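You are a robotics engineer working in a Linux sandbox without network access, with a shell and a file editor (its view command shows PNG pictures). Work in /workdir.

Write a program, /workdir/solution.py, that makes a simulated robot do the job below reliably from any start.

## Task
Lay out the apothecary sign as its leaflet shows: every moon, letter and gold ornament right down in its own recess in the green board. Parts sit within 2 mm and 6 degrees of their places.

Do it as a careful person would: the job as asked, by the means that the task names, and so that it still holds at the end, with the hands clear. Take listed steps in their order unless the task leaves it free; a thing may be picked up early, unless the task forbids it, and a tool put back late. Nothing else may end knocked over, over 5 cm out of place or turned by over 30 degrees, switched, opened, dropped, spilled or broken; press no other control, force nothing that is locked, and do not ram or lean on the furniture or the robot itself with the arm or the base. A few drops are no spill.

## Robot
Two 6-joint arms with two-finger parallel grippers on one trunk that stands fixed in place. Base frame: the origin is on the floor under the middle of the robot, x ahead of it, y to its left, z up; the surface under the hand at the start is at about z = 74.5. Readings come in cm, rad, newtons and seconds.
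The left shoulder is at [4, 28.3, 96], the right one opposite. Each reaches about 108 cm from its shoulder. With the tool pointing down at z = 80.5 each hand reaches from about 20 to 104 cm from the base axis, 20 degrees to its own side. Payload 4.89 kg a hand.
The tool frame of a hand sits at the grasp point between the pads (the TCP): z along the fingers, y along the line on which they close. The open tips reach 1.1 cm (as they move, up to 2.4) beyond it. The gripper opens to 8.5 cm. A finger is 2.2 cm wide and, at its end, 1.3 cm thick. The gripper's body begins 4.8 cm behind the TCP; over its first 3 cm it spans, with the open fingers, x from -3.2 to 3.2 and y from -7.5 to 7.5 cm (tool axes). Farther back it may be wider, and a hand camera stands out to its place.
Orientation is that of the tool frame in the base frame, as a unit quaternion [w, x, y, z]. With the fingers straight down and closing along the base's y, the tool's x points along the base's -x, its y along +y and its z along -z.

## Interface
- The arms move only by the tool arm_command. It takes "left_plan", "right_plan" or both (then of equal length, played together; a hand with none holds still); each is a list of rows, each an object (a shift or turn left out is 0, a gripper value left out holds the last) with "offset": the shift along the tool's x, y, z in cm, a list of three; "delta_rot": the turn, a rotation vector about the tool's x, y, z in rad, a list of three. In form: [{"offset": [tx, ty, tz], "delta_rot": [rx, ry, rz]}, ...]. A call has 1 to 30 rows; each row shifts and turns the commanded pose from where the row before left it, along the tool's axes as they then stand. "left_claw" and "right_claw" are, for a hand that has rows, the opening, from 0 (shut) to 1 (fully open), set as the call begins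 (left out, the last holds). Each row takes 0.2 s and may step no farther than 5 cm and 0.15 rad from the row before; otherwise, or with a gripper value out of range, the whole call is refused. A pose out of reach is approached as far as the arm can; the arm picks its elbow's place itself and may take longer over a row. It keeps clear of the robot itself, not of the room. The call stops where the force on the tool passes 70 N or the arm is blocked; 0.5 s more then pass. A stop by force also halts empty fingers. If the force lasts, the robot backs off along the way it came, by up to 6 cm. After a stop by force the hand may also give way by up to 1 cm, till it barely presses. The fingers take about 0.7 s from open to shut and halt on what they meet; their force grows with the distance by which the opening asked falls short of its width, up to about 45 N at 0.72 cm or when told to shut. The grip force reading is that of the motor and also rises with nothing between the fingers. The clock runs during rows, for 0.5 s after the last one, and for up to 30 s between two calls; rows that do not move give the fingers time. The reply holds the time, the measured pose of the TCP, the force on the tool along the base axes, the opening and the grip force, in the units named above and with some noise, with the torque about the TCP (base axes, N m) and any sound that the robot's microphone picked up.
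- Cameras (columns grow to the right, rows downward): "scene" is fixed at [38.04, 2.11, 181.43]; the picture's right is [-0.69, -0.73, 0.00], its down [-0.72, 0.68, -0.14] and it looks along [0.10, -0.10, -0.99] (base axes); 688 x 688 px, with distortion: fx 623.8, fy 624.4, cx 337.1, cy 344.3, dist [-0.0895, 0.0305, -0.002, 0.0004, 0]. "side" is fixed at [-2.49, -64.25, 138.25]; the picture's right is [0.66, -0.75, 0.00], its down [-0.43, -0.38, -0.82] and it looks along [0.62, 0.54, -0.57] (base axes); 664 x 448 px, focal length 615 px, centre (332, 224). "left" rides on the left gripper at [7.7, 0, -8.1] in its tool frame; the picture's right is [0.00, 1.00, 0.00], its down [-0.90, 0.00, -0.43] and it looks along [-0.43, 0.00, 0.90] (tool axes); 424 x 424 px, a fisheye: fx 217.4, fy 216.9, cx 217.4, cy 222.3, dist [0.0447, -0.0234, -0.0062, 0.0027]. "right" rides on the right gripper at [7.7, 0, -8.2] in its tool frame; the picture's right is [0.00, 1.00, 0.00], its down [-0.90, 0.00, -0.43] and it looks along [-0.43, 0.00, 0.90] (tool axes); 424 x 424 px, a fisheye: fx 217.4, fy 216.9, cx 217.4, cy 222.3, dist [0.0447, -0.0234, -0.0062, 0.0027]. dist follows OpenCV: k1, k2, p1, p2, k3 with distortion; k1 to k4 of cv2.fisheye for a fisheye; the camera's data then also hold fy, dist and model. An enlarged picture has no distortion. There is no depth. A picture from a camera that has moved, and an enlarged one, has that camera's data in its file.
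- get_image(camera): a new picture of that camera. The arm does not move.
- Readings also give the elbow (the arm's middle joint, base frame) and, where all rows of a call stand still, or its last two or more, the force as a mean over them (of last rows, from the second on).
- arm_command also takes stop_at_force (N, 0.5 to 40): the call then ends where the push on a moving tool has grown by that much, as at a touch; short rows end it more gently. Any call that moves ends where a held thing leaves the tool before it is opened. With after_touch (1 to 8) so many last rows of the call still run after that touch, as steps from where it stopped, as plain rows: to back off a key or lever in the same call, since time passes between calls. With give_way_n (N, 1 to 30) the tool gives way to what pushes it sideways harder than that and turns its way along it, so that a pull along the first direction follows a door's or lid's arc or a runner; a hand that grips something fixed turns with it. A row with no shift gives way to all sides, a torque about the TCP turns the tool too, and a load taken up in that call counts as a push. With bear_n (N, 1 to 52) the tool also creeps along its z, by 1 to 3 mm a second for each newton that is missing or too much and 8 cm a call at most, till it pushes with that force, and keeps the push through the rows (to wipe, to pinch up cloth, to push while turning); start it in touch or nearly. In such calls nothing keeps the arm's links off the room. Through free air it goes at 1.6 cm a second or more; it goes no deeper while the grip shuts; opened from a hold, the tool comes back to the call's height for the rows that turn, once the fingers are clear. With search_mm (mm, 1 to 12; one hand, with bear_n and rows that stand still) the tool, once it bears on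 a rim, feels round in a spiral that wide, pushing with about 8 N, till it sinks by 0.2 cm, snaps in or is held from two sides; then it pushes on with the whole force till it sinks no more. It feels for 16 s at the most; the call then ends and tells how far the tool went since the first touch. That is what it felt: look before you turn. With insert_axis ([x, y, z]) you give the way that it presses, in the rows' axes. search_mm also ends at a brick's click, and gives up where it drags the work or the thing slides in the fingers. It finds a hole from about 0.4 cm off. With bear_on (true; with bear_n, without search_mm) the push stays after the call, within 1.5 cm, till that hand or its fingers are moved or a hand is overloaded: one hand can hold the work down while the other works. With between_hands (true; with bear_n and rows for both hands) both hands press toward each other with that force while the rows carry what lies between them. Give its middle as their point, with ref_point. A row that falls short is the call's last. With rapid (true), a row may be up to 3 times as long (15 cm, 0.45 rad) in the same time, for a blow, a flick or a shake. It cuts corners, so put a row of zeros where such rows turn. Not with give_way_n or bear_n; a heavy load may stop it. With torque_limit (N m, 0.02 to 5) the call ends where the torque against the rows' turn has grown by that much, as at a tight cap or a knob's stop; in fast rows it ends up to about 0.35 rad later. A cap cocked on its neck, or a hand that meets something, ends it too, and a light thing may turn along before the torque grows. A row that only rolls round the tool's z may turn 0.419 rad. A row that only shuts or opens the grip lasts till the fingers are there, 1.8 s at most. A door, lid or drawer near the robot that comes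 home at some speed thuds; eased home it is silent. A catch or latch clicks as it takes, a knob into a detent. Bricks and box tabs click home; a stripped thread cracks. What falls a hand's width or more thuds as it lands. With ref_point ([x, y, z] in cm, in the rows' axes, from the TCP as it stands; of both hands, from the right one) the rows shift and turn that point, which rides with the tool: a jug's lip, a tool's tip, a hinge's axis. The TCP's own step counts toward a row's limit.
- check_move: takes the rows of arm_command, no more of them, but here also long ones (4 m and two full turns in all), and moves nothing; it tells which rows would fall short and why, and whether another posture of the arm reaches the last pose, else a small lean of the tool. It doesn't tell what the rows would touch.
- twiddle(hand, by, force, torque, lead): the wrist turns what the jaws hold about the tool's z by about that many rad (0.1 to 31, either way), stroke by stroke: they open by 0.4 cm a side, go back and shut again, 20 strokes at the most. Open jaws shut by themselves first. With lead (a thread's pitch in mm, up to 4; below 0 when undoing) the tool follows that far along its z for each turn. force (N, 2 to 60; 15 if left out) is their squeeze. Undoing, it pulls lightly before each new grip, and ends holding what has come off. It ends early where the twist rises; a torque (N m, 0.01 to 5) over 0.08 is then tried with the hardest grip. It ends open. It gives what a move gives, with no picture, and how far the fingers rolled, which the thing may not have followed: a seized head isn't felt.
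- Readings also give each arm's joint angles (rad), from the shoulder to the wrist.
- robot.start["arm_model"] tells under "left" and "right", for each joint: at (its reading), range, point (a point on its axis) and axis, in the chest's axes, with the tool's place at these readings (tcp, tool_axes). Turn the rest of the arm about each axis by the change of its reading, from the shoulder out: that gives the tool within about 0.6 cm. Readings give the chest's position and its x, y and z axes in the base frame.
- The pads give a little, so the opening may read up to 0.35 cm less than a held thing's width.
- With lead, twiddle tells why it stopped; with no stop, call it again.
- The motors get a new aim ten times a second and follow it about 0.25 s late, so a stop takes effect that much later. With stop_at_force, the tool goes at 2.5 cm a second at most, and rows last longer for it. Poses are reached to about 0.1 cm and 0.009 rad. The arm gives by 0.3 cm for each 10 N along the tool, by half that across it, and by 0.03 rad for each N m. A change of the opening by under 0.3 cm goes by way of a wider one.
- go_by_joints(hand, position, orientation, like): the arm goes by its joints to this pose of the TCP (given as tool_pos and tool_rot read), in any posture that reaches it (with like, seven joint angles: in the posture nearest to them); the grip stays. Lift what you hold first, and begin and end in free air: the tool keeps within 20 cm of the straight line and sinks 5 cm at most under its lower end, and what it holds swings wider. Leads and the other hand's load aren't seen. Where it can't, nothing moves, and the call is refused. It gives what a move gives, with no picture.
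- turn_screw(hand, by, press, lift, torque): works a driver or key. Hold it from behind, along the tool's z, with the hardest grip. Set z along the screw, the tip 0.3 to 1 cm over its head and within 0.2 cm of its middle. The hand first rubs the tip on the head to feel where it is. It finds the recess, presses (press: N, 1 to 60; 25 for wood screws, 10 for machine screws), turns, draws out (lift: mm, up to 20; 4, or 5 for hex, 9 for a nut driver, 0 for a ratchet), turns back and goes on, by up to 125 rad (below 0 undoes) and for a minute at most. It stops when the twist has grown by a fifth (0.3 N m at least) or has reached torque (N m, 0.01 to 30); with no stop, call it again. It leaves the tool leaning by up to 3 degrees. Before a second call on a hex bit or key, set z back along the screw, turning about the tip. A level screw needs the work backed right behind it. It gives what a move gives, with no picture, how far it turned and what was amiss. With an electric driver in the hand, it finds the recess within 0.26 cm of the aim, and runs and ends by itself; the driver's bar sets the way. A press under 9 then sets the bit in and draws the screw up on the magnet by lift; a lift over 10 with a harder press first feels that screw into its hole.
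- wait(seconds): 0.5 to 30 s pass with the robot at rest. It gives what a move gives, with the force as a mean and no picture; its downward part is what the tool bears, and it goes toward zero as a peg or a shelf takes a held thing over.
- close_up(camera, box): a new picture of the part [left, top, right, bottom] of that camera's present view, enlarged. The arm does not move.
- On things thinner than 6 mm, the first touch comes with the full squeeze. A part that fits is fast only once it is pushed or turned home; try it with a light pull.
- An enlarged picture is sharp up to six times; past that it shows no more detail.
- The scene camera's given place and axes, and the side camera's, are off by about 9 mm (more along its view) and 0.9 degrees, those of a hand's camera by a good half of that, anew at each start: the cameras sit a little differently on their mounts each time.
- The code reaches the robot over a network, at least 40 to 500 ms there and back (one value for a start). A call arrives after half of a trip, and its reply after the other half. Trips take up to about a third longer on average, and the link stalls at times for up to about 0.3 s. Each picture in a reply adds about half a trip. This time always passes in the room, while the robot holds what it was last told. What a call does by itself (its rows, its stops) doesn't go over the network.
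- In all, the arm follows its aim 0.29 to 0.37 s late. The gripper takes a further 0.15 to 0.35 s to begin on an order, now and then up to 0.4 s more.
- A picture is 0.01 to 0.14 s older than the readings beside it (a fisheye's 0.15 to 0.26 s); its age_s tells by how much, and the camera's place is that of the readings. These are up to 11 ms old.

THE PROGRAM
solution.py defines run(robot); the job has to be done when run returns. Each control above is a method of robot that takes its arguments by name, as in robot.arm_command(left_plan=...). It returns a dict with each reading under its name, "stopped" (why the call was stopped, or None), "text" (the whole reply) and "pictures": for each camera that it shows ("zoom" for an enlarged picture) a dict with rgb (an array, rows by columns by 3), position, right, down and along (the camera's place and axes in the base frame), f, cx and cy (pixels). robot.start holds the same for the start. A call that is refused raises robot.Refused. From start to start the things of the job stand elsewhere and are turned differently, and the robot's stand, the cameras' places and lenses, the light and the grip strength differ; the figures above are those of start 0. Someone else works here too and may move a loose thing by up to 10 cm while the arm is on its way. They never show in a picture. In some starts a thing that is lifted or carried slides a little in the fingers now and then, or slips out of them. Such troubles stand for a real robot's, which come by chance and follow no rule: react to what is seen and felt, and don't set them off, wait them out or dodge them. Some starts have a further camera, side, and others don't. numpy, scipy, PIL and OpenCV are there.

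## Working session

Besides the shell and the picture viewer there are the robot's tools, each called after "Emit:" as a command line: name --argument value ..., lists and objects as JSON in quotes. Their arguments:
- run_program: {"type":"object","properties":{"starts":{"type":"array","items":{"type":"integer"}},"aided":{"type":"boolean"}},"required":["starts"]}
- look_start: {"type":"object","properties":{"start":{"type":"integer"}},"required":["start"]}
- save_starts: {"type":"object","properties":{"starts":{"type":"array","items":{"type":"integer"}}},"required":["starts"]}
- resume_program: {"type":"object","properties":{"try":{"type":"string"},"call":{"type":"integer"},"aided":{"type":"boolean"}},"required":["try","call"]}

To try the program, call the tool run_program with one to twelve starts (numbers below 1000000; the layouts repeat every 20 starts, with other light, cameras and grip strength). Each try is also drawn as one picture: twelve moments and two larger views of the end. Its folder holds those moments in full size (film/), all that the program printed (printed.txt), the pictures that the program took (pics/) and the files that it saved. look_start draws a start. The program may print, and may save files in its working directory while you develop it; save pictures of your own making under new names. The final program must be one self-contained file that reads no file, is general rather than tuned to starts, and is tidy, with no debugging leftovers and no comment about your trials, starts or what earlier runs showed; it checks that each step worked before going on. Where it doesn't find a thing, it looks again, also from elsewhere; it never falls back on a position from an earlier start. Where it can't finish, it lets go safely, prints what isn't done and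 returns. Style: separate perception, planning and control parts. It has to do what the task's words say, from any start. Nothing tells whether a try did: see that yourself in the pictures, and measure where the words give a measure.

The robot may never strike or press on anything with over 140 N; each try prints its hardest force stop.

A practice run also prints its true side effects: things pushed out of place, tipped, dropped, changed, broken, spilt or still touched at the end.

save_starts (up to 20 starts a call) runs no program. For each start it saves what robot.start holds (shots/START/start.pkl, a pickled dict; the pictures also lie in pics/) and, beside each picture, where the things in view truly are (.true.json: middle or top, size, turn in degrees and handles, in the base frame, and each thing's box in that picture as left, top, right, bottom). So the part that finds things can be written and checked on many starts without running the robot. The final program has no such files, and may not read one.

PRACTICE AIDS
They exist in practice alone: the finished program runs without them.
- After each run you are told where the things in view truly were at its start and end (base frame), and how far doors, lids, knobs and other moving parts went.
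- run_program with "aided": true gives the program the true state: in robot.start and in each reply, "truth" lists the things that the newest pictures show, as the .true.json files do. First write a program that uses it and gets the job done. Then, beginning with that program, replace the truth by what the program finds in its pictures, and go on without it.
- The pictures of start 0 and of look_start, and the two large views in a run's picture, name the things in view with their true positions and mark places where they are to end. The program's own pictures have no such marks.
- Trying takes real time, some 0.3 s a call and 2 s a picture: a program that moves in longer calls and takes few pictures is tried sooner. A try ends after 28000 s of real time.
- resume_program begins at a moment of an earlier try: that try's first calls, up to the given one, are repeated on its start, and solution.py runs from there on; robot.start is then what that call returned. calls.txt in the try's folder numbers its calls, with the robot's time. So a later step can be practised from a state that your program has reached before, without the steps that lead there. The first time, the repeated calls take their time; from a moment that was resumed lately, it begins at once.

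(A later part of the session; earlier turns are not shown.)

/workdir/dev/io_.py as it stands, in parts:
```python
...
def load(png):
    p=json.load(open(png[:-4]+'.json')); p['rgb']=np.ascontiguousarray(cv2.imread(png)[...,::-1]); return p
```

```bash
cd /workdir && for s in 1 2 10; do echo == $s; grep 'PLAN thin\|PLAN cresc\|PLAN thick\|AFTER\|FAILED\|free_spot\|DRAG\|TOUCH\|MISSED\|STOP\|LOST\|GRIP' runs/024_start$s/printed.txt | sed "s/'name.*'centre'//; s/'size.*'yaw'//" | cut -c1-170 | head -60; done
```

```text
== 1
[51]   PICK FAILED w 3.45
[93] PLAN thin crescent (60.41 33.08 74.50 y33.9 t0.0) left g(-0.11 0.00 2.99 y90.0 t0.0) w0.98 o1.98 m0.72 s-0.74 
[116] PLAN thin crescent (55.66 -5.02 76.14 y-174.7 t86.1) right g(2.28 0.00 2.40 y180.0 t54.4) w3.62 o4.93 m-0.35 s-5.15 ASIDE
[122]   PICK FAILED w 4.95
[126]   MEASURE FAILED right thin crescent (55.66 -5.02 76.14 y-174.7 t86.1) d [0.0 0.0 0.0] l 0.00
[138] AFTER 1 thin crescent False (55.28 -5.05 76.13 y-150.1 t86.7) {: [55.8, -4.7, 76.2], : 121.0, 'tilt': 90, 'foot_top_z': [75.6, 76.8]}
[138] PLAN thin crescent (55.28 -5.05 76.13 y-150.1 t86.7) left g(2.43 0.00 2.40 y0.0 t54.4) w3.62 o4.90 m-0.38 s-5.57 ASIDE
[145]   PICK FAILED w 4.93
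[151] DRAG thin crescent (55.28 -5.05 76.13 y-150.1 t86.7) -> (57.78 -5.05 76.13 y-150.1 t86.7)
[156]   MEASURE FAILED right thin crescent (57.78 -5.05 76.13 y-150.1 t86.7) d [0.0 0.0 0.0] l 0.00
[168] AFTER 2 thin crescent False (55.37 -5.00 76.20 y76.8 t94.7) {: [55.5, -4.4, 76.2], : 165.0, 'tilt': 90, 'foot_top_z': [75.6, 76.8]}
[168] PLAN thin crescent (55.37 -5.00 76.20 y76.8 t94.7) left g(2.43 0.00 2.40 y0.0 t54.4) w3.62 o4.37 m-0.56 s-6.22 ASIDE
[175]   PICK FAILED w 4.37
[180]   MEASURE FAILED right thin crescent (55.37 -5.00 76.20 y76.8 t94.7) d [0.0 0.0 0.0] l 0.00
[192] AFTER 3 thin crescent False (55.36 -5.16 76.21 y86.8 t94.5) {: [55.4, -4.6, 76.2], : 174.0, 'tilt': 90, 'foot_top_z': [75.6, 76.8]}
[192] PLAN thin crescent (55.36 -5.16 76.21 y86.8 t94.5) left g(2.43 0.00 2.40 y180.0 t54.4) w3.62 o4.62 m-0.56 s-6.41 ASIDE
[199]   PICK FAILED w 4.64
[205] DRAG thin crescent (55.36 -5.16 76.21 y86.8 t94.5) -> (57.86 -5.16 76.21 y86.8 t94.5)
[210]   MEASURE FAILED right thin crescent (57.86 -5.16 76.21 y86.8 t94.5) d [0.0 0.0 0.0] l 0.00
[222] AFTER 4 thin crescent False (55.42 -5.61 76.21 y99.1 t94.2) {: [55.3, -5.0, 76.2], : -173.0, 'tilt': 90, 'foot_top_z': [75.6, 76.8]}
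[226] PLAN crescent (46.88 -18.37 74.50 y33.4 t0.0) right g(-0.14 0.00 2.99 y90.0 t0.0) w1.33 o2.33 m0.76 s-0.47 
[248] PLAN crescent (65.54 -6.19 75.60 y-28.0 t0.0) right g(-0.14 -0.15 2.99 y92.0 t0.0) w1.33 o2.33 m0.74 s-0.68 
[270] PLAN crescent (66.57 -5.05 75.60 y164.2 t0.0) right g(-0.11 0.46 2.99 y84.0 t0.0) w1.33 o1.73 m0.66 s-2.00 
[293] PLAN crescent (63.52 -6.10 75.76 y-61.9 t33.3) right g(2.21 0.00 2.70 y180.0 t34.4) w4.09 o5.69 m-0.11 s-4.92 ASIDE
[297]   GRIP z-aim -0.4 -> 1.2 w 3.35 [-0.3 -0.2 2.1]
[298]   GRIP z-aim 1.2 -> -0.0 w 5.73 [0.1 -0.0 0.5]
[299]   PICK FAILED w 5.73
[303] AFTER 1 crescent False (63.85 -6.08 75.66 y-62.8 t37.9) {: [63.8, -5.8, 76.2], : -61.0, 'tilt': 41, 'foot_top_z': [74.7, 77.8]}
[303] PLAN crescent (63.85 -6.08 75.66 y-62.8 t37.9) left g(1.76 0.00 2.70 y0.0 t34.4) w4.09 o4.94 m-0.04 s-5.24 ASIDE
[308]   free_spot (56.41 -26.12 76.99 y-121.2 t34.2)
[318] AFTER 2 crescent True (57.27 -24.74 74.50 y-119.7 t0.0) {: [57.3, -24.8, 75.1], : -120.0, 'tilt': 0, 'foot_top_z': [74.5, 75.8]}
[318] PLAN crescent (57.27 -24.74 74.50 y-119.7 t0.0) right g(-0.14 0.00 2.99 y90.0 t0.0) w1.33 o2.33 m0.76 s-0.45 
[488]   free_spot (54.32 20.00 77.17 y-91.6 t17.1)
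[490]   STOP stopped in row 12 (left hand): the held thing left the tool; t w 2.8 (54.33 20.03 81.32 y-91.5 t17.1)
[494]   LOST
[498]   MEASURE FAILED left letter E (57.36 12.99 74.50 y-91.4 t0.0) d [0.0 0.0 0.0] l -0.41
[512] AFTER 1 letter E True (51.48 20.93 74.50 y179.2 t0.0) {: [51.5, 20.9, 75.1], : 179.0, 'tilt': 180, 'foot_top_z': [74.5, 75.8]}
[537] PLAN thick crescent (47.62 22.29 74.50 y57.3 t0.0) left g(-0.10 0.00 2.98 y-90.0 t0.0) w1.72 o2.72 m0.83 s-3.66 ASIDE
[559] PLAN thick crescent (56.72 -11.92 76.46 y159.7 t86.2) right g(2.06 0.00 2.35 y180.0 t54.4) w4.28 o5.26 m-0.30 s-5.01 ASIDE
[563]   free_spot (57.04 -27.32 77.20 y28.7 t42.1)
[571] AFTER 1 thick crescent True (58.27 -26.59 74.50 y-150.7 t0.0) {: [58.3, -26.7, 75.1], : -151.0, 'tilt': 0, 'foot_top_z': [74.5, 75.8]}
[571] PLAN thick crescent (58.27 -26.59 74.50 y-150.7 t0.0) right g(-0.10 0.00 2.98 y90.0 t0.0) w1.72 o2.72 m0.83 s-3.77 ASIDE
== 2
[89] PLAN thin crescent (59.01 16.74 74.56 y-80.1 t0.0) right g(-0.11 0.00 2.99 y90.0 t0.0) w0.98 o1.98 m0.72 s-0.71 
[113] PLAN thin crescent (61.79 -9.62 76.13 y148.9 t95.6) right g(2.43 0.00 2.40 y0.0 t54.4) w3.62 o4.03 m-0.59 s-6.00 ASIDE
[119]   PICK FAILED w 4.07
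[123]   MEASURE FAILED right thin crescent (61.79 -9.62 76.13 y148.9 t95.6) d [0.0 0.0 0.0] l 0.00
[135] AFTER 1 thin crescent False (62.03 -9.61 76.13 y172.2 t95.3) {: [61.5, -9.7, 76.0], : 146.0, 'tilt': 88, 'foot_top_z': [75.4, 76.7]}
[135] PLAN thin crescent (62.03 -9.61 76.13 y172.2 t95.3) right g(2.43 0.00 2.40 y0.0 t54.4) w3.62 o4.29 m-0.58 s-5.95 ASIDE
[141]   PICK FAILED w 4.31
[147] DRAG thin crescent (62.03 -9.61 76.13 y172.2 t95.3) -> (62.03 -7.11 76.13 y172.2 t95.3)
[151]   MEASURE FAILED right thin crescent (62.03 -7.11 76.13 y172.2 t95.3) d [0.0 0.0 0.0] l 0.00
[163] AFTER 2 thin crescent False (62.21 -9.73 76.07 y55.5 t88.6) {: [61.6, -9.8, 76.1], : 27.0, 'tilt': 95, 'foot_top_z': [75.3, 76.8]}
[163] PLAN thin crescent (62.21 -9.73 76.07 y55.5 t88.6) left g(2.43 0.00 2.40 y180.0 t54.4) w3.62 o4.52 m-0.42 s-5.90 ASIDE
[168]   GRIP z-aim -1.9 -> -1.8 w 2.69 [-0.0 -0.1 -0.2]
[169]   GRIP z-aim -1.8 -> -1.8 w 4.52 [0.1 0.0 0.0]
[170]   PICK FAILED w 4.52
[175]   MEASURE FAILED right thin crescent (62.21 -9.73 76.07 y55.5 t88.6) d [0.0 0.0 0.0] l 0.00
[187] AFTER 3 thin crescent False (61.55 -10.38 76.21 y64.1 t98.0) {: [62.2, -10.1, 76.1], : 56.0, 'tilt': 102, 'foot_top_z': [75.2, 77.0]}
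[187] PLAN thin crescent (61.55 -10.38 76.21 y64.1 t98.0) right g(2.15 2.26 0.65 y136.1 t90.0) w1.30 o1.70 m-0.58 s-6.64 ASIDE
[191]   free_spot (68.30 -37.02 77.91 y-65.5 t44.8)
[215] AFTER 4 thin crescent False (70.80 -36.69 75.07 y-172.3 t86.5) {: [71.5, -36.7, 75.1], : -86.0, 'tilt': 90, 'foot_top_z': [74.5, 75.7]}
[217] PLAN crescent (64.46 -30.22 74.56 y114.6 t0.0) right g(-0.14 0.00 2.99 y90.0 t0.0) w1.33 o2.33 m0.76 s-0.64 
[239] PLAN crescent (59.90 -10.48 75.66 y-88.0 t0.0) right g(-0.14 0.00 2.99 y90.0 t0.0) w1.33 o2.33 m0.76 s-0.53 
[261] PLAN crescent (65.65 -3.68 75.66 y-113.1 t0.0) right g(-0.14 0.00 2.99 y90.0 t0.0) w1.33 o2.24 m0.76 s-0.70 
[270]   MOVE MISSED (28.00 -55.00 100.00 y0.0 t0.0) (28.33 -55.03 99.58 y0.3 t0.5)
[284] PLAN crescent (60.88 -8.62 75.66 y82.3 t0.0) right g(-0.14 0.00 2.99 y90.0 t0.0) w1.33 o2.33 m0.76 s-0.68 
[306] PLAN crescent (69.20 -9.90 76.38 y115.3 t85.7) right g(2.38 0.00 2.37 y180.0 t54.4) w4.09 o5.69 m-0.35 s-5.13 ASIDE
[312]   PICK FAILED w 5.69
[316]   MEASURE FAILED right crescent (69.20 -9.90 76.38 y115.3 t85.7) d [0.0 0.0 0.0] l 0.00
[328] AFTER 1 crescent False (68.84 -8.96 76.39 y103.8 t86.2) {: [69.0, -9.6, 76.4], : -166.0, 'tilt': 90, 'foot_top_z': [75.6, 77.2]}
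[328] PLAN crescent (68.84 -8.96 76.39 y103.8 t86.2) right g(2.38 0.00 2.37 y0.0 t54.4) w4.09 o5.69 m-0.36 s-5.41 ASIDE
[334]   PICK FAILED w 5.71
[340] DRAG crescent (68.84 -8.96 76.39 y103.8 t86.2) -> (68.84 -11.46 76.39 y103.8 t86.2)
[344]   MEASURE FAILED right crescent (68.84 -11.46 76.39 y103.8 t86.2) d [0.0 0.0 0.0] l 0.00
[357] AFTER 2 crescent False (69.04 -12.56 76.48 y101.3 t93.9) {: [69.0, -11.9, 76.4], : -174.0, 'tilt': 90, 'foot_top_z': [75.6, 77.2]}
[357] PLAN crescent (69.04 -12.56 76.48 y101.3 t93.9) right g(2.29 -1.90 0.65 y50.3 t90.0) w1.30 o2.16 m-0.40 s-5.24 ASIDE
[361]   free_spot (61.57 16.74 77.91 y-50.6 t44.8)
[368]   MOVE MISSED (62.87 17.94 84.56 y-10.0 t0.0) (62.49 17.69 84.28 y-10.3 t0.1)
[387] AFTER 3 crescent False (63.09 20.32 75.25 y81.8 t86.0) {: [63.0, 19.7, 75.3], : 169.0, 'tilt': 90, 'foot_top_z': [74.5, 76.1]}
[387] PLAN crescent (63.09 20.32 75.25 y81.8 t86.0) left g(2.28 1.91 0.65 y-50.1 t90.0) w1.30 o2.03 m-0.39 s-5.36 ASIDE
[393]   PICK FAILED w 2.01
[398] DRAG crescent (63.09 20.32 75.25 y81.8 t86.0) -> (65.59 20.32 75.25 y81.8 t86.0)
[402]   MEASURE FAILED left crescent (65.59 20.32 75.25 y81.8 t86.0) d [0.0 0.0 0.0] l 0.00
[420]   MOVE MISSED (61.87 33.60 84.56 y-95.3 t0.0) (61.83 33.54 84.06 y-95.2 t0.1)
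[432] AFTER 4 crescent False (60.99 25.47 75.23 y85.6 t86.5) {: [60.9, 24.9, 75.3], : 172.0, 'tilt': 90, 'foot_top_z': [74.5, 76.1]}
[507]   free_spot (62.99 15.83 77.29 y178.4 t17.1)
[516] AFTER 1 letter I True (64.90 15.71 74.56 y88.9 t0.0) {: [64.9, 15.7, 75.1], : 89.0, 'tilt': 0, 'foot_top_z': [74.5, 75.8]}
[614] PLAN thick crescent (53.83 16.36 74.56 y-160.0 t0.0) left g(-0.10 0.00 2.98 y90.0 t0.0) w1.72 o2.72 m0.83 s-3.76 ASIDE
[636] PLAN thick crescent (60.56 -12.17 77.27 y128.6 t132.2) right g(1.91 0.00 -1.05 y180.0 t125.6) w4.28 o5.88 m-0.96 s-5.60 ASIDE
[640]   free_spot (60.82 -35.97 76.58 y-91.4 t64.1)
[665] AFTER 1 thick crescent False (60.96 -33.74 75.53 y36.0 t94.0) {: [61.0, -33.1, 75.5], : -4.0, 'tilt': 90, 'foot_top_z': [74.3, 76.6]}
[665] PLAN thick crescent (60.96 -33.74 75.53 y36.0 t94.0) right g(2.30 -1.80 0.65 y65.2 t90.0) w1.30 o2.90 m0.09 s-4.46 ASIDE
[669]   free_spot (59.34 -34.09 77.91 y-66.1 t41.6)
[676] AFTER 2 thick crescent True (60.93 -33.80 74.56 y-153.2 t0.0) {: [61.0, -33.8, 75.1], : -153.0, 'tilt': 180, 'foot_top_z': [74.5, 75.8]}
[676] PLAN thick crescent (60.93 -33.80 74.56 y-153.2 t0.0) right g(-0.10 0.00 2.98 y90.0 t0.0) w1.72 o2.72 m0.83 s-3.77 ASIDE
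[698] PLAN thick crescent (66.01 -6.29 77.36 y-171.4 t93.6) right g(2.29 -1.85 0.65 y-115.8 t90.0) w1.30 o2.90 m0.27 s-4.51 ASIDE
[702]   free_spot (61.57 -32.38 77.91 y82.7 t41.6)
[727] AFTER 1 thick crescent False (63.46 -32.81 75.39 y140.1 t86.5) {: [64.1, -32.7, 75.5], : 102.0, 'tilt': 90, 'foot_top_z': [74.3, 76.6]}
[727] PLAN thick crescent (63.46 -32.81 75.39 y140.1 t86.5) right g(2.30 1.79 0.65 y114.6 t90.0) w1.30 o2.90 m0.09 s-4.59 ASIDE
[731]   free_spot (61.53 -34.00 77.92 y-87.0 t41.6)
[738] AFTER 2 thick crescent True (61.91 -33.60 74.56 y168.1 t0.0) {: [61.9, -33.6, 75.1], : 168.0, 'tilt': 0, 'foot_top_z': [74.5, 75.8]}
== 10
[101] PLAN thin crescent (64.40 42.33 74.55 y100.3 t0.0) left g(-0.11 0.00 2.99 y-90.0 t0.0) w0.98 o1.98 m0.72 s-0.72 
[123] PLAN thin crescent (56.17 5.60 75.65 y23.4 t0.0) right g(-0.11 0.00 2.99 y90.0 t0.0) w0.98 o1.98 m0.72 s-0.69 
[147] PLAN thin crescent (56.18 6.41 75.65 y-101.1 t0.0) left g(-0.11 0.00 2.99 y90.0 t0.0) w0.98 o1.98 m0.72 s-0.63 
[170] PLAN thin crescent (54.38 6.71 75.65 y-10.4 t0.0) right g(-0.11 0.00 2.99 y90.0 t0.0) w0.98 o1.98 m0.72 s-0.64 
[193] PLAN thin crescent (62.54 10.90 75.79 y-7.8 t60.6) left g(2.43 0.00 2.40 y0.0 t54.4) w3.62 o4.71 m-0.08 s-4.79 ASIDE
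[199]   PICK FAILED w 4.69
[203]   MEASURE FAILED left thin crescent (62.54 10.90 75.79 y-7.8 t60.6) d [0.0 0.0 0.0] l 0.55
[215] AFTER 1 thin crescent False (62.56 10.85 75.75 y-10.0 t60.2) {: [62.0, 10.9, 76.1], : -10.0, 'tilt': 62, 'foot_top_z': [75.1, 77.1]}
[215] PLAN thin crescent (62.56 10.85 75.75 y-10.0 t60.2) left g(2.43 0.00 2.40 y0.0 t54.4) w3.62 o4.20 m-0.08 s-5.78 ASIDE
[221]   PICK FAILED w 4.21
[227] DRAG thin crescent (62.56 10.85 75.75 y-10.0 t60.2) -> (62.56 13.35 75.75 y-10.0 t60.2)
[231]   MEASURE FAILED left thin crescent (62.56 13.35 75.75 y-10.0 t60.2) d [0.0 0.0 0.0] l 0.00
[243] AFTER 2 thin crescent False (61.21 11.48 76.09 y7.4 t90.9) {: [61.8, 11.4, 76.2], : -5.0, 'tilt': 86, 'foot_top_z': [75.5, 76.8]}
[243] PLAN thin crescent (61.21 11.48 76.09 y7.4 t90.9) left g(2.44 -0.69 0.65 y90.2 t90.0) w1.30 o2.90 m-2.30 s-7.20 ASIDE
[247]   free_spot (57.56 38.99 77.66 y-59.5 t19.2)
[271] AFTER 3 thin crescent False (59.50 39.34 75.00 y172.4 t92.0) {: [58.9, 39.0, 75.1], : 127.0, 'tilt': 90, 'foot_top_z': [74.5, 75.7]}
[271] PLAN thin crescent (59.50 39.34 75.00 y172.4 t92.0) left g(2.43 0.00 2.40 y180.0 t54.4) w3.62 o4.17 m-0.50 s-6.38 ASIDE
[278]   PICK FAILED w 4.2
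[284] DRAG thin crescent (59.50 39.34 75.00 y172.4 t92.0) -> (62.00 39.34 75.00 y172.4 t92.0)
[288]   MEASURE FAILED left thin crescent (62.00 39.34 75.00 y172.4 t92.0) d [0.0 0.0 0.0] l 0.00
[300] AFTER 4 thin crescent False (59.94 39.65 75.05 y-164.2 t92.7) {: [59.3, 39.4, 75.1], : 111.0, 'tilt': 90, 'foot_top_z': [74.5, 75.7]}
[305] PLAN crescent (60.98 -16.13 74.55 y53.6 t0.0) right g(-0.14 0.00 2.99 y90.0 t0.0) w1.33 o2.33 m0.76 s-0.65 
[327] PLAN crescent (62.05 9.92 76.19 y-15.2 t90.5) left g(-2.61 -0.69 0.65 y-75.2 t90.0) w1.30 o2.90 m0.28 s-4.39 ASIDE
[331]   free_spot (61.64 -16.30 77.90 y-99.4 t44.8)
[356] AFTER 1 crescent False (64.18 -16.87 75.33 y-52.6 t92.3) {: [63.5, -16.8, 75.3], : -97.0, 'tilt': 90, 'foot_top_z': [74.5, 76.1]}
[356] PLAN crescent (64.18 -16.87 75.33 y-52.6 t92.3) right g(-2.27 0.93 0.65 y67.6 t90.0) w1.30 o2.33 m0.38 s-4.38 ASIDE
[360]   GRIP z-aim 0.3 -> -0.4 w 1.32 [0.1 0.0 0.0]
[360]   free_spot (61.96 -16.56 77.91 y88.0 t41.6)
[385] AFTER 2 crescent False (63.61 -16.08 75.30 y63.0 t88.4) {: [64.2, -15.9, 75.3], : 83.0, 'tilt': 90, 'foot_top_z': [74.5, 76.1]}
[385] PLAN crescent (63.61 -16.08 75.30 y63.0 t88.4) right g(-2.27 0.93 0.65 y-112.2 t90.0) w1.30 o2.45 m0.38 s-4.90 ASIDE
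[389]   free_spot (61.74 -16.62 77.91 y-89.9 t44.8)
[413] AFTER 3 crescent False (63.50 -16.34 75.29 y70.2 t88.2) {: [64.1, -16.1, 75.3], : 104.0, 'tilt': 90, 'foot_top_z': [74.5, 76.1]}
[413] PLAN crescent (63.50 -16.34 75.29 y70.2 t88.2) right g(-2.60 -0.81 0.65 y107.4 t90.0) w1.30 o2.90 m0.14 s-5.05 ASIDE
[417]   free_spot (61.61 -16.37 77.90 y84.2 t44.8)
[441] AFTER 4 crescent False (64.99 -17.12 75.34 y13.1 t92.4) {: [64.4, -16.8, 75.3], : 52.0, 'tilt': 90, 'foot_top_z': [74.5, 76.1]}
[607] PLAN thick crescent (44.19 29.16 74.55 y93.5 t0.0) left g(-0.10 0.00 2.98 y-90.0 t0.0) w1.72 o2.72 m0.83 s-0.41 
[630] PLAN thick crescent (64.62 8.45 75.65 y107.3 t0.0) left g(-0.10 0.00 2.98 y90.0 t0.0) w1.72 o2.72 m0.83 s-0.70 
[654] PLAN thick crescent (53.85 -7.91 76.62 y71.8 t92.7) right g(2.25 -2.02 0.65 y60.9 t90.0) w1.30 o2.76 m0.30 s-4.25 ASIDE
[658]   TOUCH 4 [0.1 -0.2] short 18.4 [0.4 0.2 1.2]
[659]   PICK FAILED w 2.77
[663]   MEASURE FAILED right thick crescent (53.85 -7.91 76.62 y71.8 t92.7) d [0.0 0.0 0.0] l 0.00
[675] AFTER 1 thick crescent False (53.82 -7.93 76.62 y88.0 t93.7) {: [53.2, -7.5, 76.6], : 51.0, 'tilt': 90, 'foot_top_z': [75.4, 77.8]}
[675] PLAN thick crescent (53.82 -7.93 76.62 y88.0 t93.7) right g(2.29 -1.86 0.65 y-115.9 t90.0) w1.30 o2.33 m0.27 s-4.73 ASIDE
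[680]   TOUCH 4 [-0.7 -0.6] short 16.3 [0.4 0.1 0.9]
[681]   PICK FAILED w 2.31
[687] DRAG thick crescent (53.82 -7.93 76.62 y88.0 t93.7) -> (53.82 -5.43 76.62 y88.0 t93.7)
[691]   MEASURE FAILED right thick crescent (53.82 -5.43 76.62 y88.0 t93.7) d [0.0 0.0 0.0] l 0.00
[704] AFTER 2 thick crescent False (53.99 -7.71 76.62 y92.5 t94.2) {: [53.5, -7.3, 76.6], : 49.0, 'tilt': 90, 'foot_top_z': [75.4, 77.7]}
[704] PLAN thick crescent (53.99 -7.71 76.62 y92.5 t94.2) right g(2.68 1.46 0.65 y105.6 t90.0) w1.30 o2.90 m-0.05 s-4.95 ASIDE
[708]   free_spot (56.28 -16.94 77.90 y-98.8 t44.8)
[715] AFTER 3 thick crescent True (57.74 -16.57 74.55 y164.9 t0.0) {: [57.8, -16.6, 75.2], : 164.0, 'tilt': 180, 'foot_top_z': [74.5, 75.8]}
```

```bash
cd /workdir && cat dev/mktumble.sh dev/tumble.py 2>/dev/null | head -60; cat dev/mk.sh; ls dev; cat dev/rl.py; head -30 runs/024_start1/calls.txt
```

```text
#!/bin/bash
cd /workdir; dev/mk.sh; sed "s/SEED/$1/; s/CASES/$2/" dev/tumble.py >> solution.py

# ---- tumbles parts on purpose, then lets the program right them
_LIMIT=1200
_rng=np.random.default_rng(SEED)
def _tru(k):
    k=k.lower().replace('left ','')
    return [(x['centre'],x['yaw'],x['tilt']) for x in _S.get('truth') or [] if x['name'].endswith(k) or k in x['name'] and 'letter' not in k and k!='crescent']
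_wrap(Job,'locate',lambda r,j,h,p,v:_log('  TRUTH',_tru(p.shape.name),'found',r and _p(p.pose@rigid((0,0,.65)))))
def _tumble(j,seat,roll,height):
    t=j.table; part=j.part_for(seat); h=j.nearer_hand(part.pose)
    if not j.locate(h,part,vantage(t,h.side,part.pose,LOOK_HEIGHT)): return
    room=Room(t,part.pose,part,True)
    gs=[g for g in grasps_of(part.shape,((0.86,0,-0.6,0),))]
    g=max(gs,key=lambda g:g.merit-room.cost(h.side,part.pose@g.pose,g.width+.8)+_rng.uniform(0,.3))
    if not j.pick(part,seat,Plan(h.side,g,g.width+.9,None,0)): return
    held=j.hold.pose
    # pretend that the part is upside down, so that it is turned as far as the hand can
    goal=free_spot(t,part,seat,h.side,held@rigid((0,0,1.3),(np.pi,0,0)),g.width)
    if j.convey(raised(goal,5)):
        goal=goal@rigid(turn=(0,roll,0)); h.move(raised(goal,height+4)); h.move(raised(goal,height),pace=1); j.let_go(.8)
    _log('TUMBLED',part.shape.name)
def _do(j):
    j.sight_board(); j.calibrate_cameras(); j.survey(); t=j.table
    for i,roll,height in CASES:
        seat=SEATS[i]; _tumble(j,seat,roll,height); tried=[]
        for k in range(5):
            part=j.part_for(seat)
            if part is None: _log('GONE'); break
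            if j.locate(j.nearer_hand(part.pose),part,vantage(t,nearer_side(part.pose),part.pose,LOOK_HEIGHT)):
                if t.lies_flat(part): _log('RIGHTED',part.shape.name,k); break
                _loc=Job.locate; Job.locate=lambda *a:True
                j.attempt(seat,part,tried); Job.locate=_loc
Job.do=_do
#!/bin/bash
cd /workdir; dev/build.sh; cat dev/sol.py dev/debug.py > solution.py; python3 -c "import ast;ast.parse(open('solution.py').read())"; python3 -m pyflakes dev/sol.py 2>/dev/null
board1.py
board2.py
board3.py
build.sh
cal0.pkl
cal1.pkl
cam.py
debug.py
drop.py
ed.py
ends.py
expA.py
expB.py
flip.py
gather.py
io_.py
lib0.py
lit.py
mk.sh
mkdrop.sh
mkresume.py
mktumble.sh
mont.py
odd.py
p1.py
parts1.py
parts2.py
poses5.pkl
r1.py
resume_head.py
rl.py
samples.py
shapes.pkl
show.py
sol.py
t1.py
t10.py
t11.py
t12.py
t13.py
t14.py
t15.py
t16.py
t17.py
t18.py
t19.py
t2.py
t20.py
t21.py
t22.py
t23.py
t24.py
t25.py
t26.py
t27.py
t28.py
t29.py
t3.py
t30.py
t31.py
t32.py
t33.py
t4.py
t5.py
t6.py
t7.py
t8.py
t9.py
thin.py
tumble.py
# run log access: pictures by call number
from t5 import *
import re,sol
np.set_printoptions(suppress=True,precision=2,linewidth=200)
class Run:
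    def __init__(s,name):
        s.dir='runs/'+name
        calls=[int(l.split()[0]) for l in open(s.dir+'/calls.txt') if 'close_up' in l or 'get_image' in l]
        pics=sorted([f for f in glob.glob(s.dir+'/pics/*.png') if '/000_' not in f],key=lambda f:int(f.split('/')[-1].split('_')[0]))
        s.pic=dict(zip(calls,pics)); s.lines=[l.rstrip() for l in open(s.dir+'/printed.txt') if l.startswith('[')]
    def view(s,n,err=np.eye(4)): return View(load(s.pic[n]),err)
def P(t):
    m=re.search(r'\((\S+) (\S+) (\S+) y(\S+) t(\S+)\)',t); x,y,z,a,_=map(float,m.groups()); return level(x,y,z,np.radians(a))
def pp(T): return '(%.2f %.2f %.2f y%.1f t%.1f)'%(*T[:3,3],np.degrees(yaw_of(T)),np.degrees(tilt_of(T)))
BY={s.name:s for s in SHAPES}

def cams(run):
    out={}
    for l in run.lines:
        m=re.match(r'\[\d+\] CAM (\w+) (\[\[.*?\]\]) (\[\[.*\]\])',l)
        if m: out[m.group(1)]=np.array(eval(m.group(2)))
    return out
def measures(run,key=''):
    C=cams(run)
    for l in run.lines:
        m=re.match(r'\[(\d+)\]   measure (left|right) (.*?) \(',l)
        if m and key in l:
            n=int(m.group(1)); yield n,BY[m.group(3)],P(l),[run.view(k,C[m.group(2)]) for k in (n-2,n)]
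1 3.8 s arm_command
2 7.3 s arm_command
3 7.4 s get_image
4 15.2 s arm_command
5 15.2 s close_up
6 19.2 s arm_command
7 19.3 s close_up
8 20.7 s arm_command
9 24.3 s arm_command
10 24.3 s close_up
11 27.8 s arm_command
12 27.8 s close_up
13 30.8 s arm_command
14 30.9 s close_up
15 34.3 s arm_command
16 34.4 s close_up
17 37.3 s arm_command
18 42.1 s arm_command
19 46.6 s arm_command
20 46.7 s close_up
21 50.7 s arm_command
22 50.8 s close_up
23 52.2 s arm_command
24 55.7 s arm_command
25 55.8 s close_up
26 59.2 s arm_command
27 59.3 s close_up
28 62.3 s arm_command
29 62.3 s close_up
30 65.7 s arm_command
```

```bash
cd /workdir && grep -n 'MISSED' runs/024_start7/printed.txt | head -5; grep -v 'GRIP z\|  lower\|  board (\|^\.\.\.\|CAM \|SAMPLE' runs/024_start7/printed.txt | cut -c1-200 | awk '/MISSED/{c++} c<6' | tail -22; grep -h 'MISSED' runs/02[234]_*/printed.txt | grep -v '47.8\|47.7' | cut -c1-140 | head -40
```

```text
81:[256]   MOVE MISSED (64.79 4.51 84.53 y85.0 t20.2) (64.26 4.60 84.43 y84.9 t20.3)
108:[346]   MOVE MISSED (47.78 -39.14 84.53 y90.0 t41.6) (47.75 -39.13 79.70 y90.0 t41.5)
110:[347]   MOVE MISSED (47.75 -39.13 84.53 y90.0 t41.5) (47.76 -39.13 79.70 y90.0 t41.5)
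111:[349]   MOVE MISSED (47.76 -39.13 84.53 y90.0 t41.5) (47.76 -39.13 79.70 y90.0 t41.5)
112:[351]   MOVE MISSED (47.76 -39.13 84.53 y90.0 t41.5) (47.76 -39.13 79.70 y90.0 t41.5)
[281] AFTER 4 thin crescent False (68.27 5.98 75.09 y-38.3 t92.6) {'name': 'thin crescent moon', 'centre': [67.7, 6.0, 75.1], 'size': [1.2, 3.7, 1.3], 'yaw': -96.0, 'tilt': 90, 'foot_top_z': [74.5, 75
[284] PLAN crescent (51.44 -33.00 74.53 y-35.3 t0.0) right g(-0.14 0.00 2.99 y90.0 t0.0) w1.33 o2.33 m0.76 s-0.45 
[307]   tumbled crescent 6 [ 62.2  -10.67  76.83] (61.65 -10.61 76.49 y-43.7 t111.1) 0.80 (61.64 -10.64 76.49 y-43.3 t111.3) 0.78 (62.52 -11.44 76.08 y-41.6 t70.0) 0.67
[307]   EXAMINE True right crescent [ 62.2  -10.67  76.3 ] (61.65 -10.61 76.49 y-43.7 t111.1)
[307]   NOT SEATED
[307] PLAN crescent (61.65 -10.61 76.49 y-43.7 t111.1) right g(2.08 0.00 -1.07 y180.0 t125.6) w4.09 o5.09 m-1.35 s-6.15 ASIDE
[311]   free_spot (52.68 -39.42 76.48 y-28.7 t67.3)
[318]   PUT DOWN
[325]   changes [49.8 -37.7]
[337]   tumbled crescent 6 [ 49.77 -37.72  75.83] (50.21 -37.94 75.48 y-32.2 t106.9) 0.46 (51.26 -38.60 75.10 y-32.1 t73.0) 0.40 (51.25 -38.65 75.05 y-25.1 t71.5) 0.39
[337]   pale (49.42 -37.45 75.24 y143.4 t86.7) 0.81 (49.42 -37.45 75.24 y143.4 t86.7) 0.81
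[337]   EXAMINE True right crescent [ 49.77 -37.72  75.93] (49.42 -37.45 75.24 y143.4 t86.7)
[337]   LOCATE True right crescent (50.80 -38.39 74.53 y-29.3 t0.0) -> (49.42 -37.45 75.24 y143.4 t86.7)
[337] AFTER 1 crescent False (49.42 -37.45 75.24 y143.4 t86.7) {'name': 'crescent moon', 'centre': [50.0, -37.8, 75.3], 'size': [1.6, 4.1, 1.3], 'yaw': 58.0, 'tilt': 90, 'foot_top_z': [74.5, 76.1]}
[337] PLAN crescent (49.42 -37.45 75.24 y143.4 t86.7) right g(2.53 1.68 0.65 y-69.7 t90.0) w1.30 o2.90 m-0.57 s-5.08 ASIDE
[341]   free_spot (49.44 -39.16 77.88 y90.0 t41.6)
[346]   MOVE MISSED (47.78 -39.14 84.53 y90.0 t41.6) (47.75 -39.13 79.70 y90.0 t41.5)
[346]   PUT DOWN
[347]   MOVE MISSED (47.75 -39.13 84.53 y90.0 t41.5) (47.76 -39.13 79.70 y90.0 t41.5)
[349]   MOVE MISSED (47.76 -39.13 84.53 y90.0 t41.5) (47.76 -39.13 79.70 y90.0 t41.5)
[351]   MOVE MISSED (47.76 -39.13 84.53 y90.0 t41.5) (47.76 -39.13 79.70 y90.0 t41.5)
[353]   changes [39.7 -44.6] [48.5 -44.4] [-3.2 -43.8] [1.1 -35.4] [23.3 -40.6] [51.9 -38.1] [37.1 -34.9] [7.7 -28.5]
[292]   MOVE MISSED (60.69 -17.31 78.76 y66.0 t0.1) (60.87 -17.20 79.58 y65.8 t0.4)
[313]   MOVE MISSED (60.65 -17.37 78.70 y-113.2 t0.0) (60.88 -17.16 79.39 y-113.3 t0.5)
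[315]   MOVE MISSED (60.88 -17.16 78.95 y-113.3 t0.5) (60.82 -17.30 78.41 y-113.3 t0.4)
[334]   MOVE MISSED (60.54 -17.62 78.79 y-42.1 t0.1) (60.74 -17.70 79.26 y-41.8 t0.4)
[370]   MOVE MISSED (60.51 -17.60 78.73 y83.8 t0.4) (60.54 -17.58 79.24 y83.5 t0.4)
[4]   MOVE MISSED (66.79 6.26 90.60 y-19.3 t0.0) (66.40 6.34 91.05 y-19.5 t0.3)
[128]   MOVE MISSED (71.17 -0.04 84.53 y-22.9 t0.0) (71.04 -0.51 84.70 y-23.0 t0.1)
[206]   MOVE MISSED (74.00 48.00 98.54 y15.7 t0.0) (73.89 47.90 97.97 y15.6 t0.2)
[208]   MOVE MISSED (28.00 55.00 100.00 y0.0 t0.0) (28.33 55.21 100.44 y0.1 t0.3)
[342]   MOVE MISSED (65.66 -19.17 84.54 y-16.2 t0.0) (65.69 -18.86 84.08 y-16.2 t0.0)
[354]   MOVE MISSED (65.65 1.83 78.77 y-89.3 t0.0) (65.81 1.94 79.74 y-89.4 t0.1)
[358]   MOVE MISSED (65.62 1.91 78.77 y-89.4 t0.0) (65.86 2.05 79.40 y-89.3 t1.3)
[362]   MOVE MISSED (65.69 1.89 78.77 y-90.7 t0.0) (65.77 1.94 79.38 y-90.6 t0.2)
[366]   MOVE MISSED (65.74 2.05 78.77 y-89.6 t0.0) (65.51 2.11 79.26 y-89.7 t0.4)
[370]   MOVE MISSED (65.72 2.13 78.77 y-89.5 t0.0) (65.84 1.97 79.24 y-89.6 t0.1)
[390]   MOVE MISSED (65.58 1.77 78.80 y89.9 t0.1) (65.74 1.88 79.67 y89.7 t0.3)
[394]   MOVE MISSED (65.58 1.72 78.80 y95.5 t0.1) (65.53 1.77 79.36 y95.5 t0.3)
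[398]   MOVE MISSED (65.59 1.54 78.80 y95.5 t0.1) (65.57 1.51 79.33 y95.4 t0.1)
[426]   MOVE MISSED (65.59 1.87 78.80 y90.7 t0.2) (65.66 2.10 79.44 y90.9 t0.3)
[428]   MOVE MISSED (65.66 2.10 79.05 y90.9 t0.3) (65.58 2.04 78.29 y91.0 t0.2)
[521]   MOVE MISSED (61.32 30.52 84.54 y-90.0 t0.0) (61.18 30.33 84.99 y-90.0 t0.0)
[541]   MOVE MISSED (52.91 -29.76 84.54 y-63.7 t0.0) (53.41 -30.27 84.65 y-63.8 t0.1)
[586]   MOVE MISSED (79.43 -16.48 84.54 y-44.3 t0.0) (79.87 -16.43 84.80 y-44.4 t0.0)
[665]   MOVE MISSED (28.00 -55.00 100.00 y0.0 t0.0) (28.39 -54.54 99.73 y0.1 t0.2)
[686]   MOVE MISSED (60.16 8.08 84.54 y-66.5 t0.0) (59.95 7.61 84.60 y-66.7 t0.1)
[720]   MOVE MISSED (47.25 57.94 84.54 y-67.1 t0.0) (47.06 58.21 85.04 y-67.2 t0.2)
[748]   MOVE MISSED (74.00 0.00 98.54 y22.0 t0.0) (73.75 0.18 99.02 y22.0 t0.1)
[759]   MOVE MISSED (28.00 55.00 100.00 y0.0 t0.0) (27.59 55.30 99.66 y-0.2 t0.1)
[771]   MOVE MISSED (60.16 8.08 84.54 y-66.5 t0.0) (60.06 8.51 84.28 y-66.4 t0.2)
[181]   MOVE MISSED (48.85 -15.24 84.53 y33.3 t0.0) (49.00 -15.31 85.09 y33.1 t0.2)
[345]   MOVE MISSED (44.73 -26.07 84.53 y-103.8 t0.0) (45.17 -26.29 84.83 y-103.6 t0.1)
[453]   MOVE MISSED (28.00 55.00 100.00 y0.0 t0.0) (28.13 54.99 99.46 y-0.1 t0.2)
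[456]   MOVE MISSED (58.01 10.19 84.53 y-18.5 t0.0) (57.91 9.94 85.02 y-18.3 t0.2)
[33]   MOVE MISSED (28.00 -55.00 100.00 y0.0 t0.0) (28.20 -55.30 100.37 y0.1 t0.4)
[289]   MOVE MISSED (57.90 8.61 84.50 y-20.1 t0.0) (57.41 8.76 84.59 y-19.8 t0.3)
[475]   MOVE MISSED (73.74 -22.48 84.50 y-65.3 t0.0) (73.00 -22.36 84.18 y-65.5 t0.2)
[19]   MOVE MISSED (64.83 7.86 90.60 y30.7 t0.0) (64.73 8.06 91.05 y31.0 t0.1)
[170]   MOVE MISSED (71.66 12.68 84.52 y-112.1 t0.0) (71.25 12.88 85.04 y-112.0 t0.2)
[285]   MOVE MISSED (28.00 55.00 100.00 y0.0 t0.0) (28.44 54.72 99.80 y0.2 t0.1)
[297]   MOVE MISSED (28.00 55.00 100.00 y0.0 t0.0) (27.78 54.64 99.58 y0.0 t0.4)
```

```bash
cd /workdir && python3 - <<'E'
import pickle,numpy as np
s=pickle.load(open('shots/7/start.pkl','rb'))
print(s.keys())
import json
print(json.dumps(s['arm_model']['right'],indent=0,default=str).replace('\n',' ')[:2500])
print(s['text'][:1500])
E
sed -n 338,348p runs/024_start7/calls.txt; grep -n 'def \|^[a-z_]* *=' dev/lib0.py | head; grep -l 'arm_model' dev/*.py
```

```text
dict_keys(['stopped', 'text', 'time_s', 'left_tool_pos', 'left_tool_rot', 'left_ft_force', 'left_torque', 'left_gripper_width', 'left_gripper_force', 'left_joint angles', 'left_elbow', 'right_tool_pos', 'right_tool_rot', 'right_ft_force', 'right_torque', 'right_gripper_width', 'right_gripper_force', 'right_joint angles', 'right_elbow', 'chest position', 'chest axes', 'pictures', 'arm_model'])
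{ "at": [ -0.04625, 0.34732, 0.0, 1.56451, 1.91166, 1.5708, -0.04625 ], "range": [ [ -2.96706, 2.96706 ], [ -1.65806, 1.95477 ], [ 0.0, 0.0 ], [ 0.03491, 2.86234 ], [ -1.15192, 4.76475 ], [ -2.96706, 2.96706 ], [ -3.05433, 3.05433 ] ], "point": [ [ 6.0, -42.0, 0.0 ], [ 6.64, -28.21, 0.0 ], [ 6.64, -28.21, 0.0 ], [ 20.48, -41.97, 39.96 ], [ 57.39, -43.68, 26.85 ], [ 57.97, -30.99, 26.85 ], [ 67.96, -31.46, 16.85 ] ], "axis": [ [ 0.0, 0.0, 1.0 ], [ 0.0463, 0.9989, 0.0 ], [ 0.0, 0.0, 0.0 ], [ 0.0463, 0.9989, 0.0 ], [ -0.0463, -0.9989, 0.0 ], [ -0.9989, 0.0463, 0.0001 ], [ -0.0001, 0.0, -1.0 ] ], "slides": [ false, false, false, false, false, false, false ], "tcp": [ 67.96, -31.46, 2.65 ], "tool_axes": [ [ -1.0, 0.0, 0.0001 ], [ 0.0, 1.0, 0.0 ], [ -0.0001, 0.0, -1.0 ] ] }
time_s: 0.0
left_tool_pos: [61.07, 20.58, 105.06]
left_tool_rot: [0.0, 0.0, 1.0, 0.0]
left_ft_force: [0.1, -1.4, -0.2]
left_torque: [-0.01, 0.01, -0.01]
left_gripper_width: 8.51
left_gripper_force: 0.1
left_joint angles: [0.143, 0.218, 0.0, 1.564, 1.784, 1.571, 0.143]
left_elbow: [14.96, 40.13, 137.38]
right_tool_pos: [67.96, -31.46, 98.64]
right_tool_rot: [0.0, 0.0, 1.0, 0.0]
right_ft_force: [-0.4, -0.3, -0.5]
right_torque: [0.02, 0.01, 0.02]
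right_gripper_width: 8.54
right_gripper_force: 0.1
right_joint angles: [-0.047, 0.347, 0.0, 1.564, 1.911, 1.571, -0.047]
right_elbow: [20.46, -42.05, 136.01]
chest position: [-0.01, 0.0, 96.01]
chest axes: [[1.0, 0.0, 0.0], [0.0, 1.0, 0.0], [0.0, 0.0, 1.0]]
338 702.3 s arm_command
339 703.9 s arm_command
340 707.0 s arm_command
341 709.4 s arm_command
342 711.1 s arm_command
343 714.2 s arm_command
344 719.7 s arm_command
345 721.9 s arm_command
346 723.6 s arm_command
347 724.4 s arm_command
348 724.5 s close_up
3:def project(p, X):
16:def down(yaw): return Rot.from_rotvec([0,0,yaw]).as_matrix()@np.diag([-1.,1,-1])
18:    def __init__(s,robot,side):
23:    def pose(s):
26:    def go(s,p,yaw,tilt=0.,claw=None,step=3.,**kw):
42:    def cam_at(s,c,yaw,tilt=0.):
45:    def zoom(s,X,half):
```

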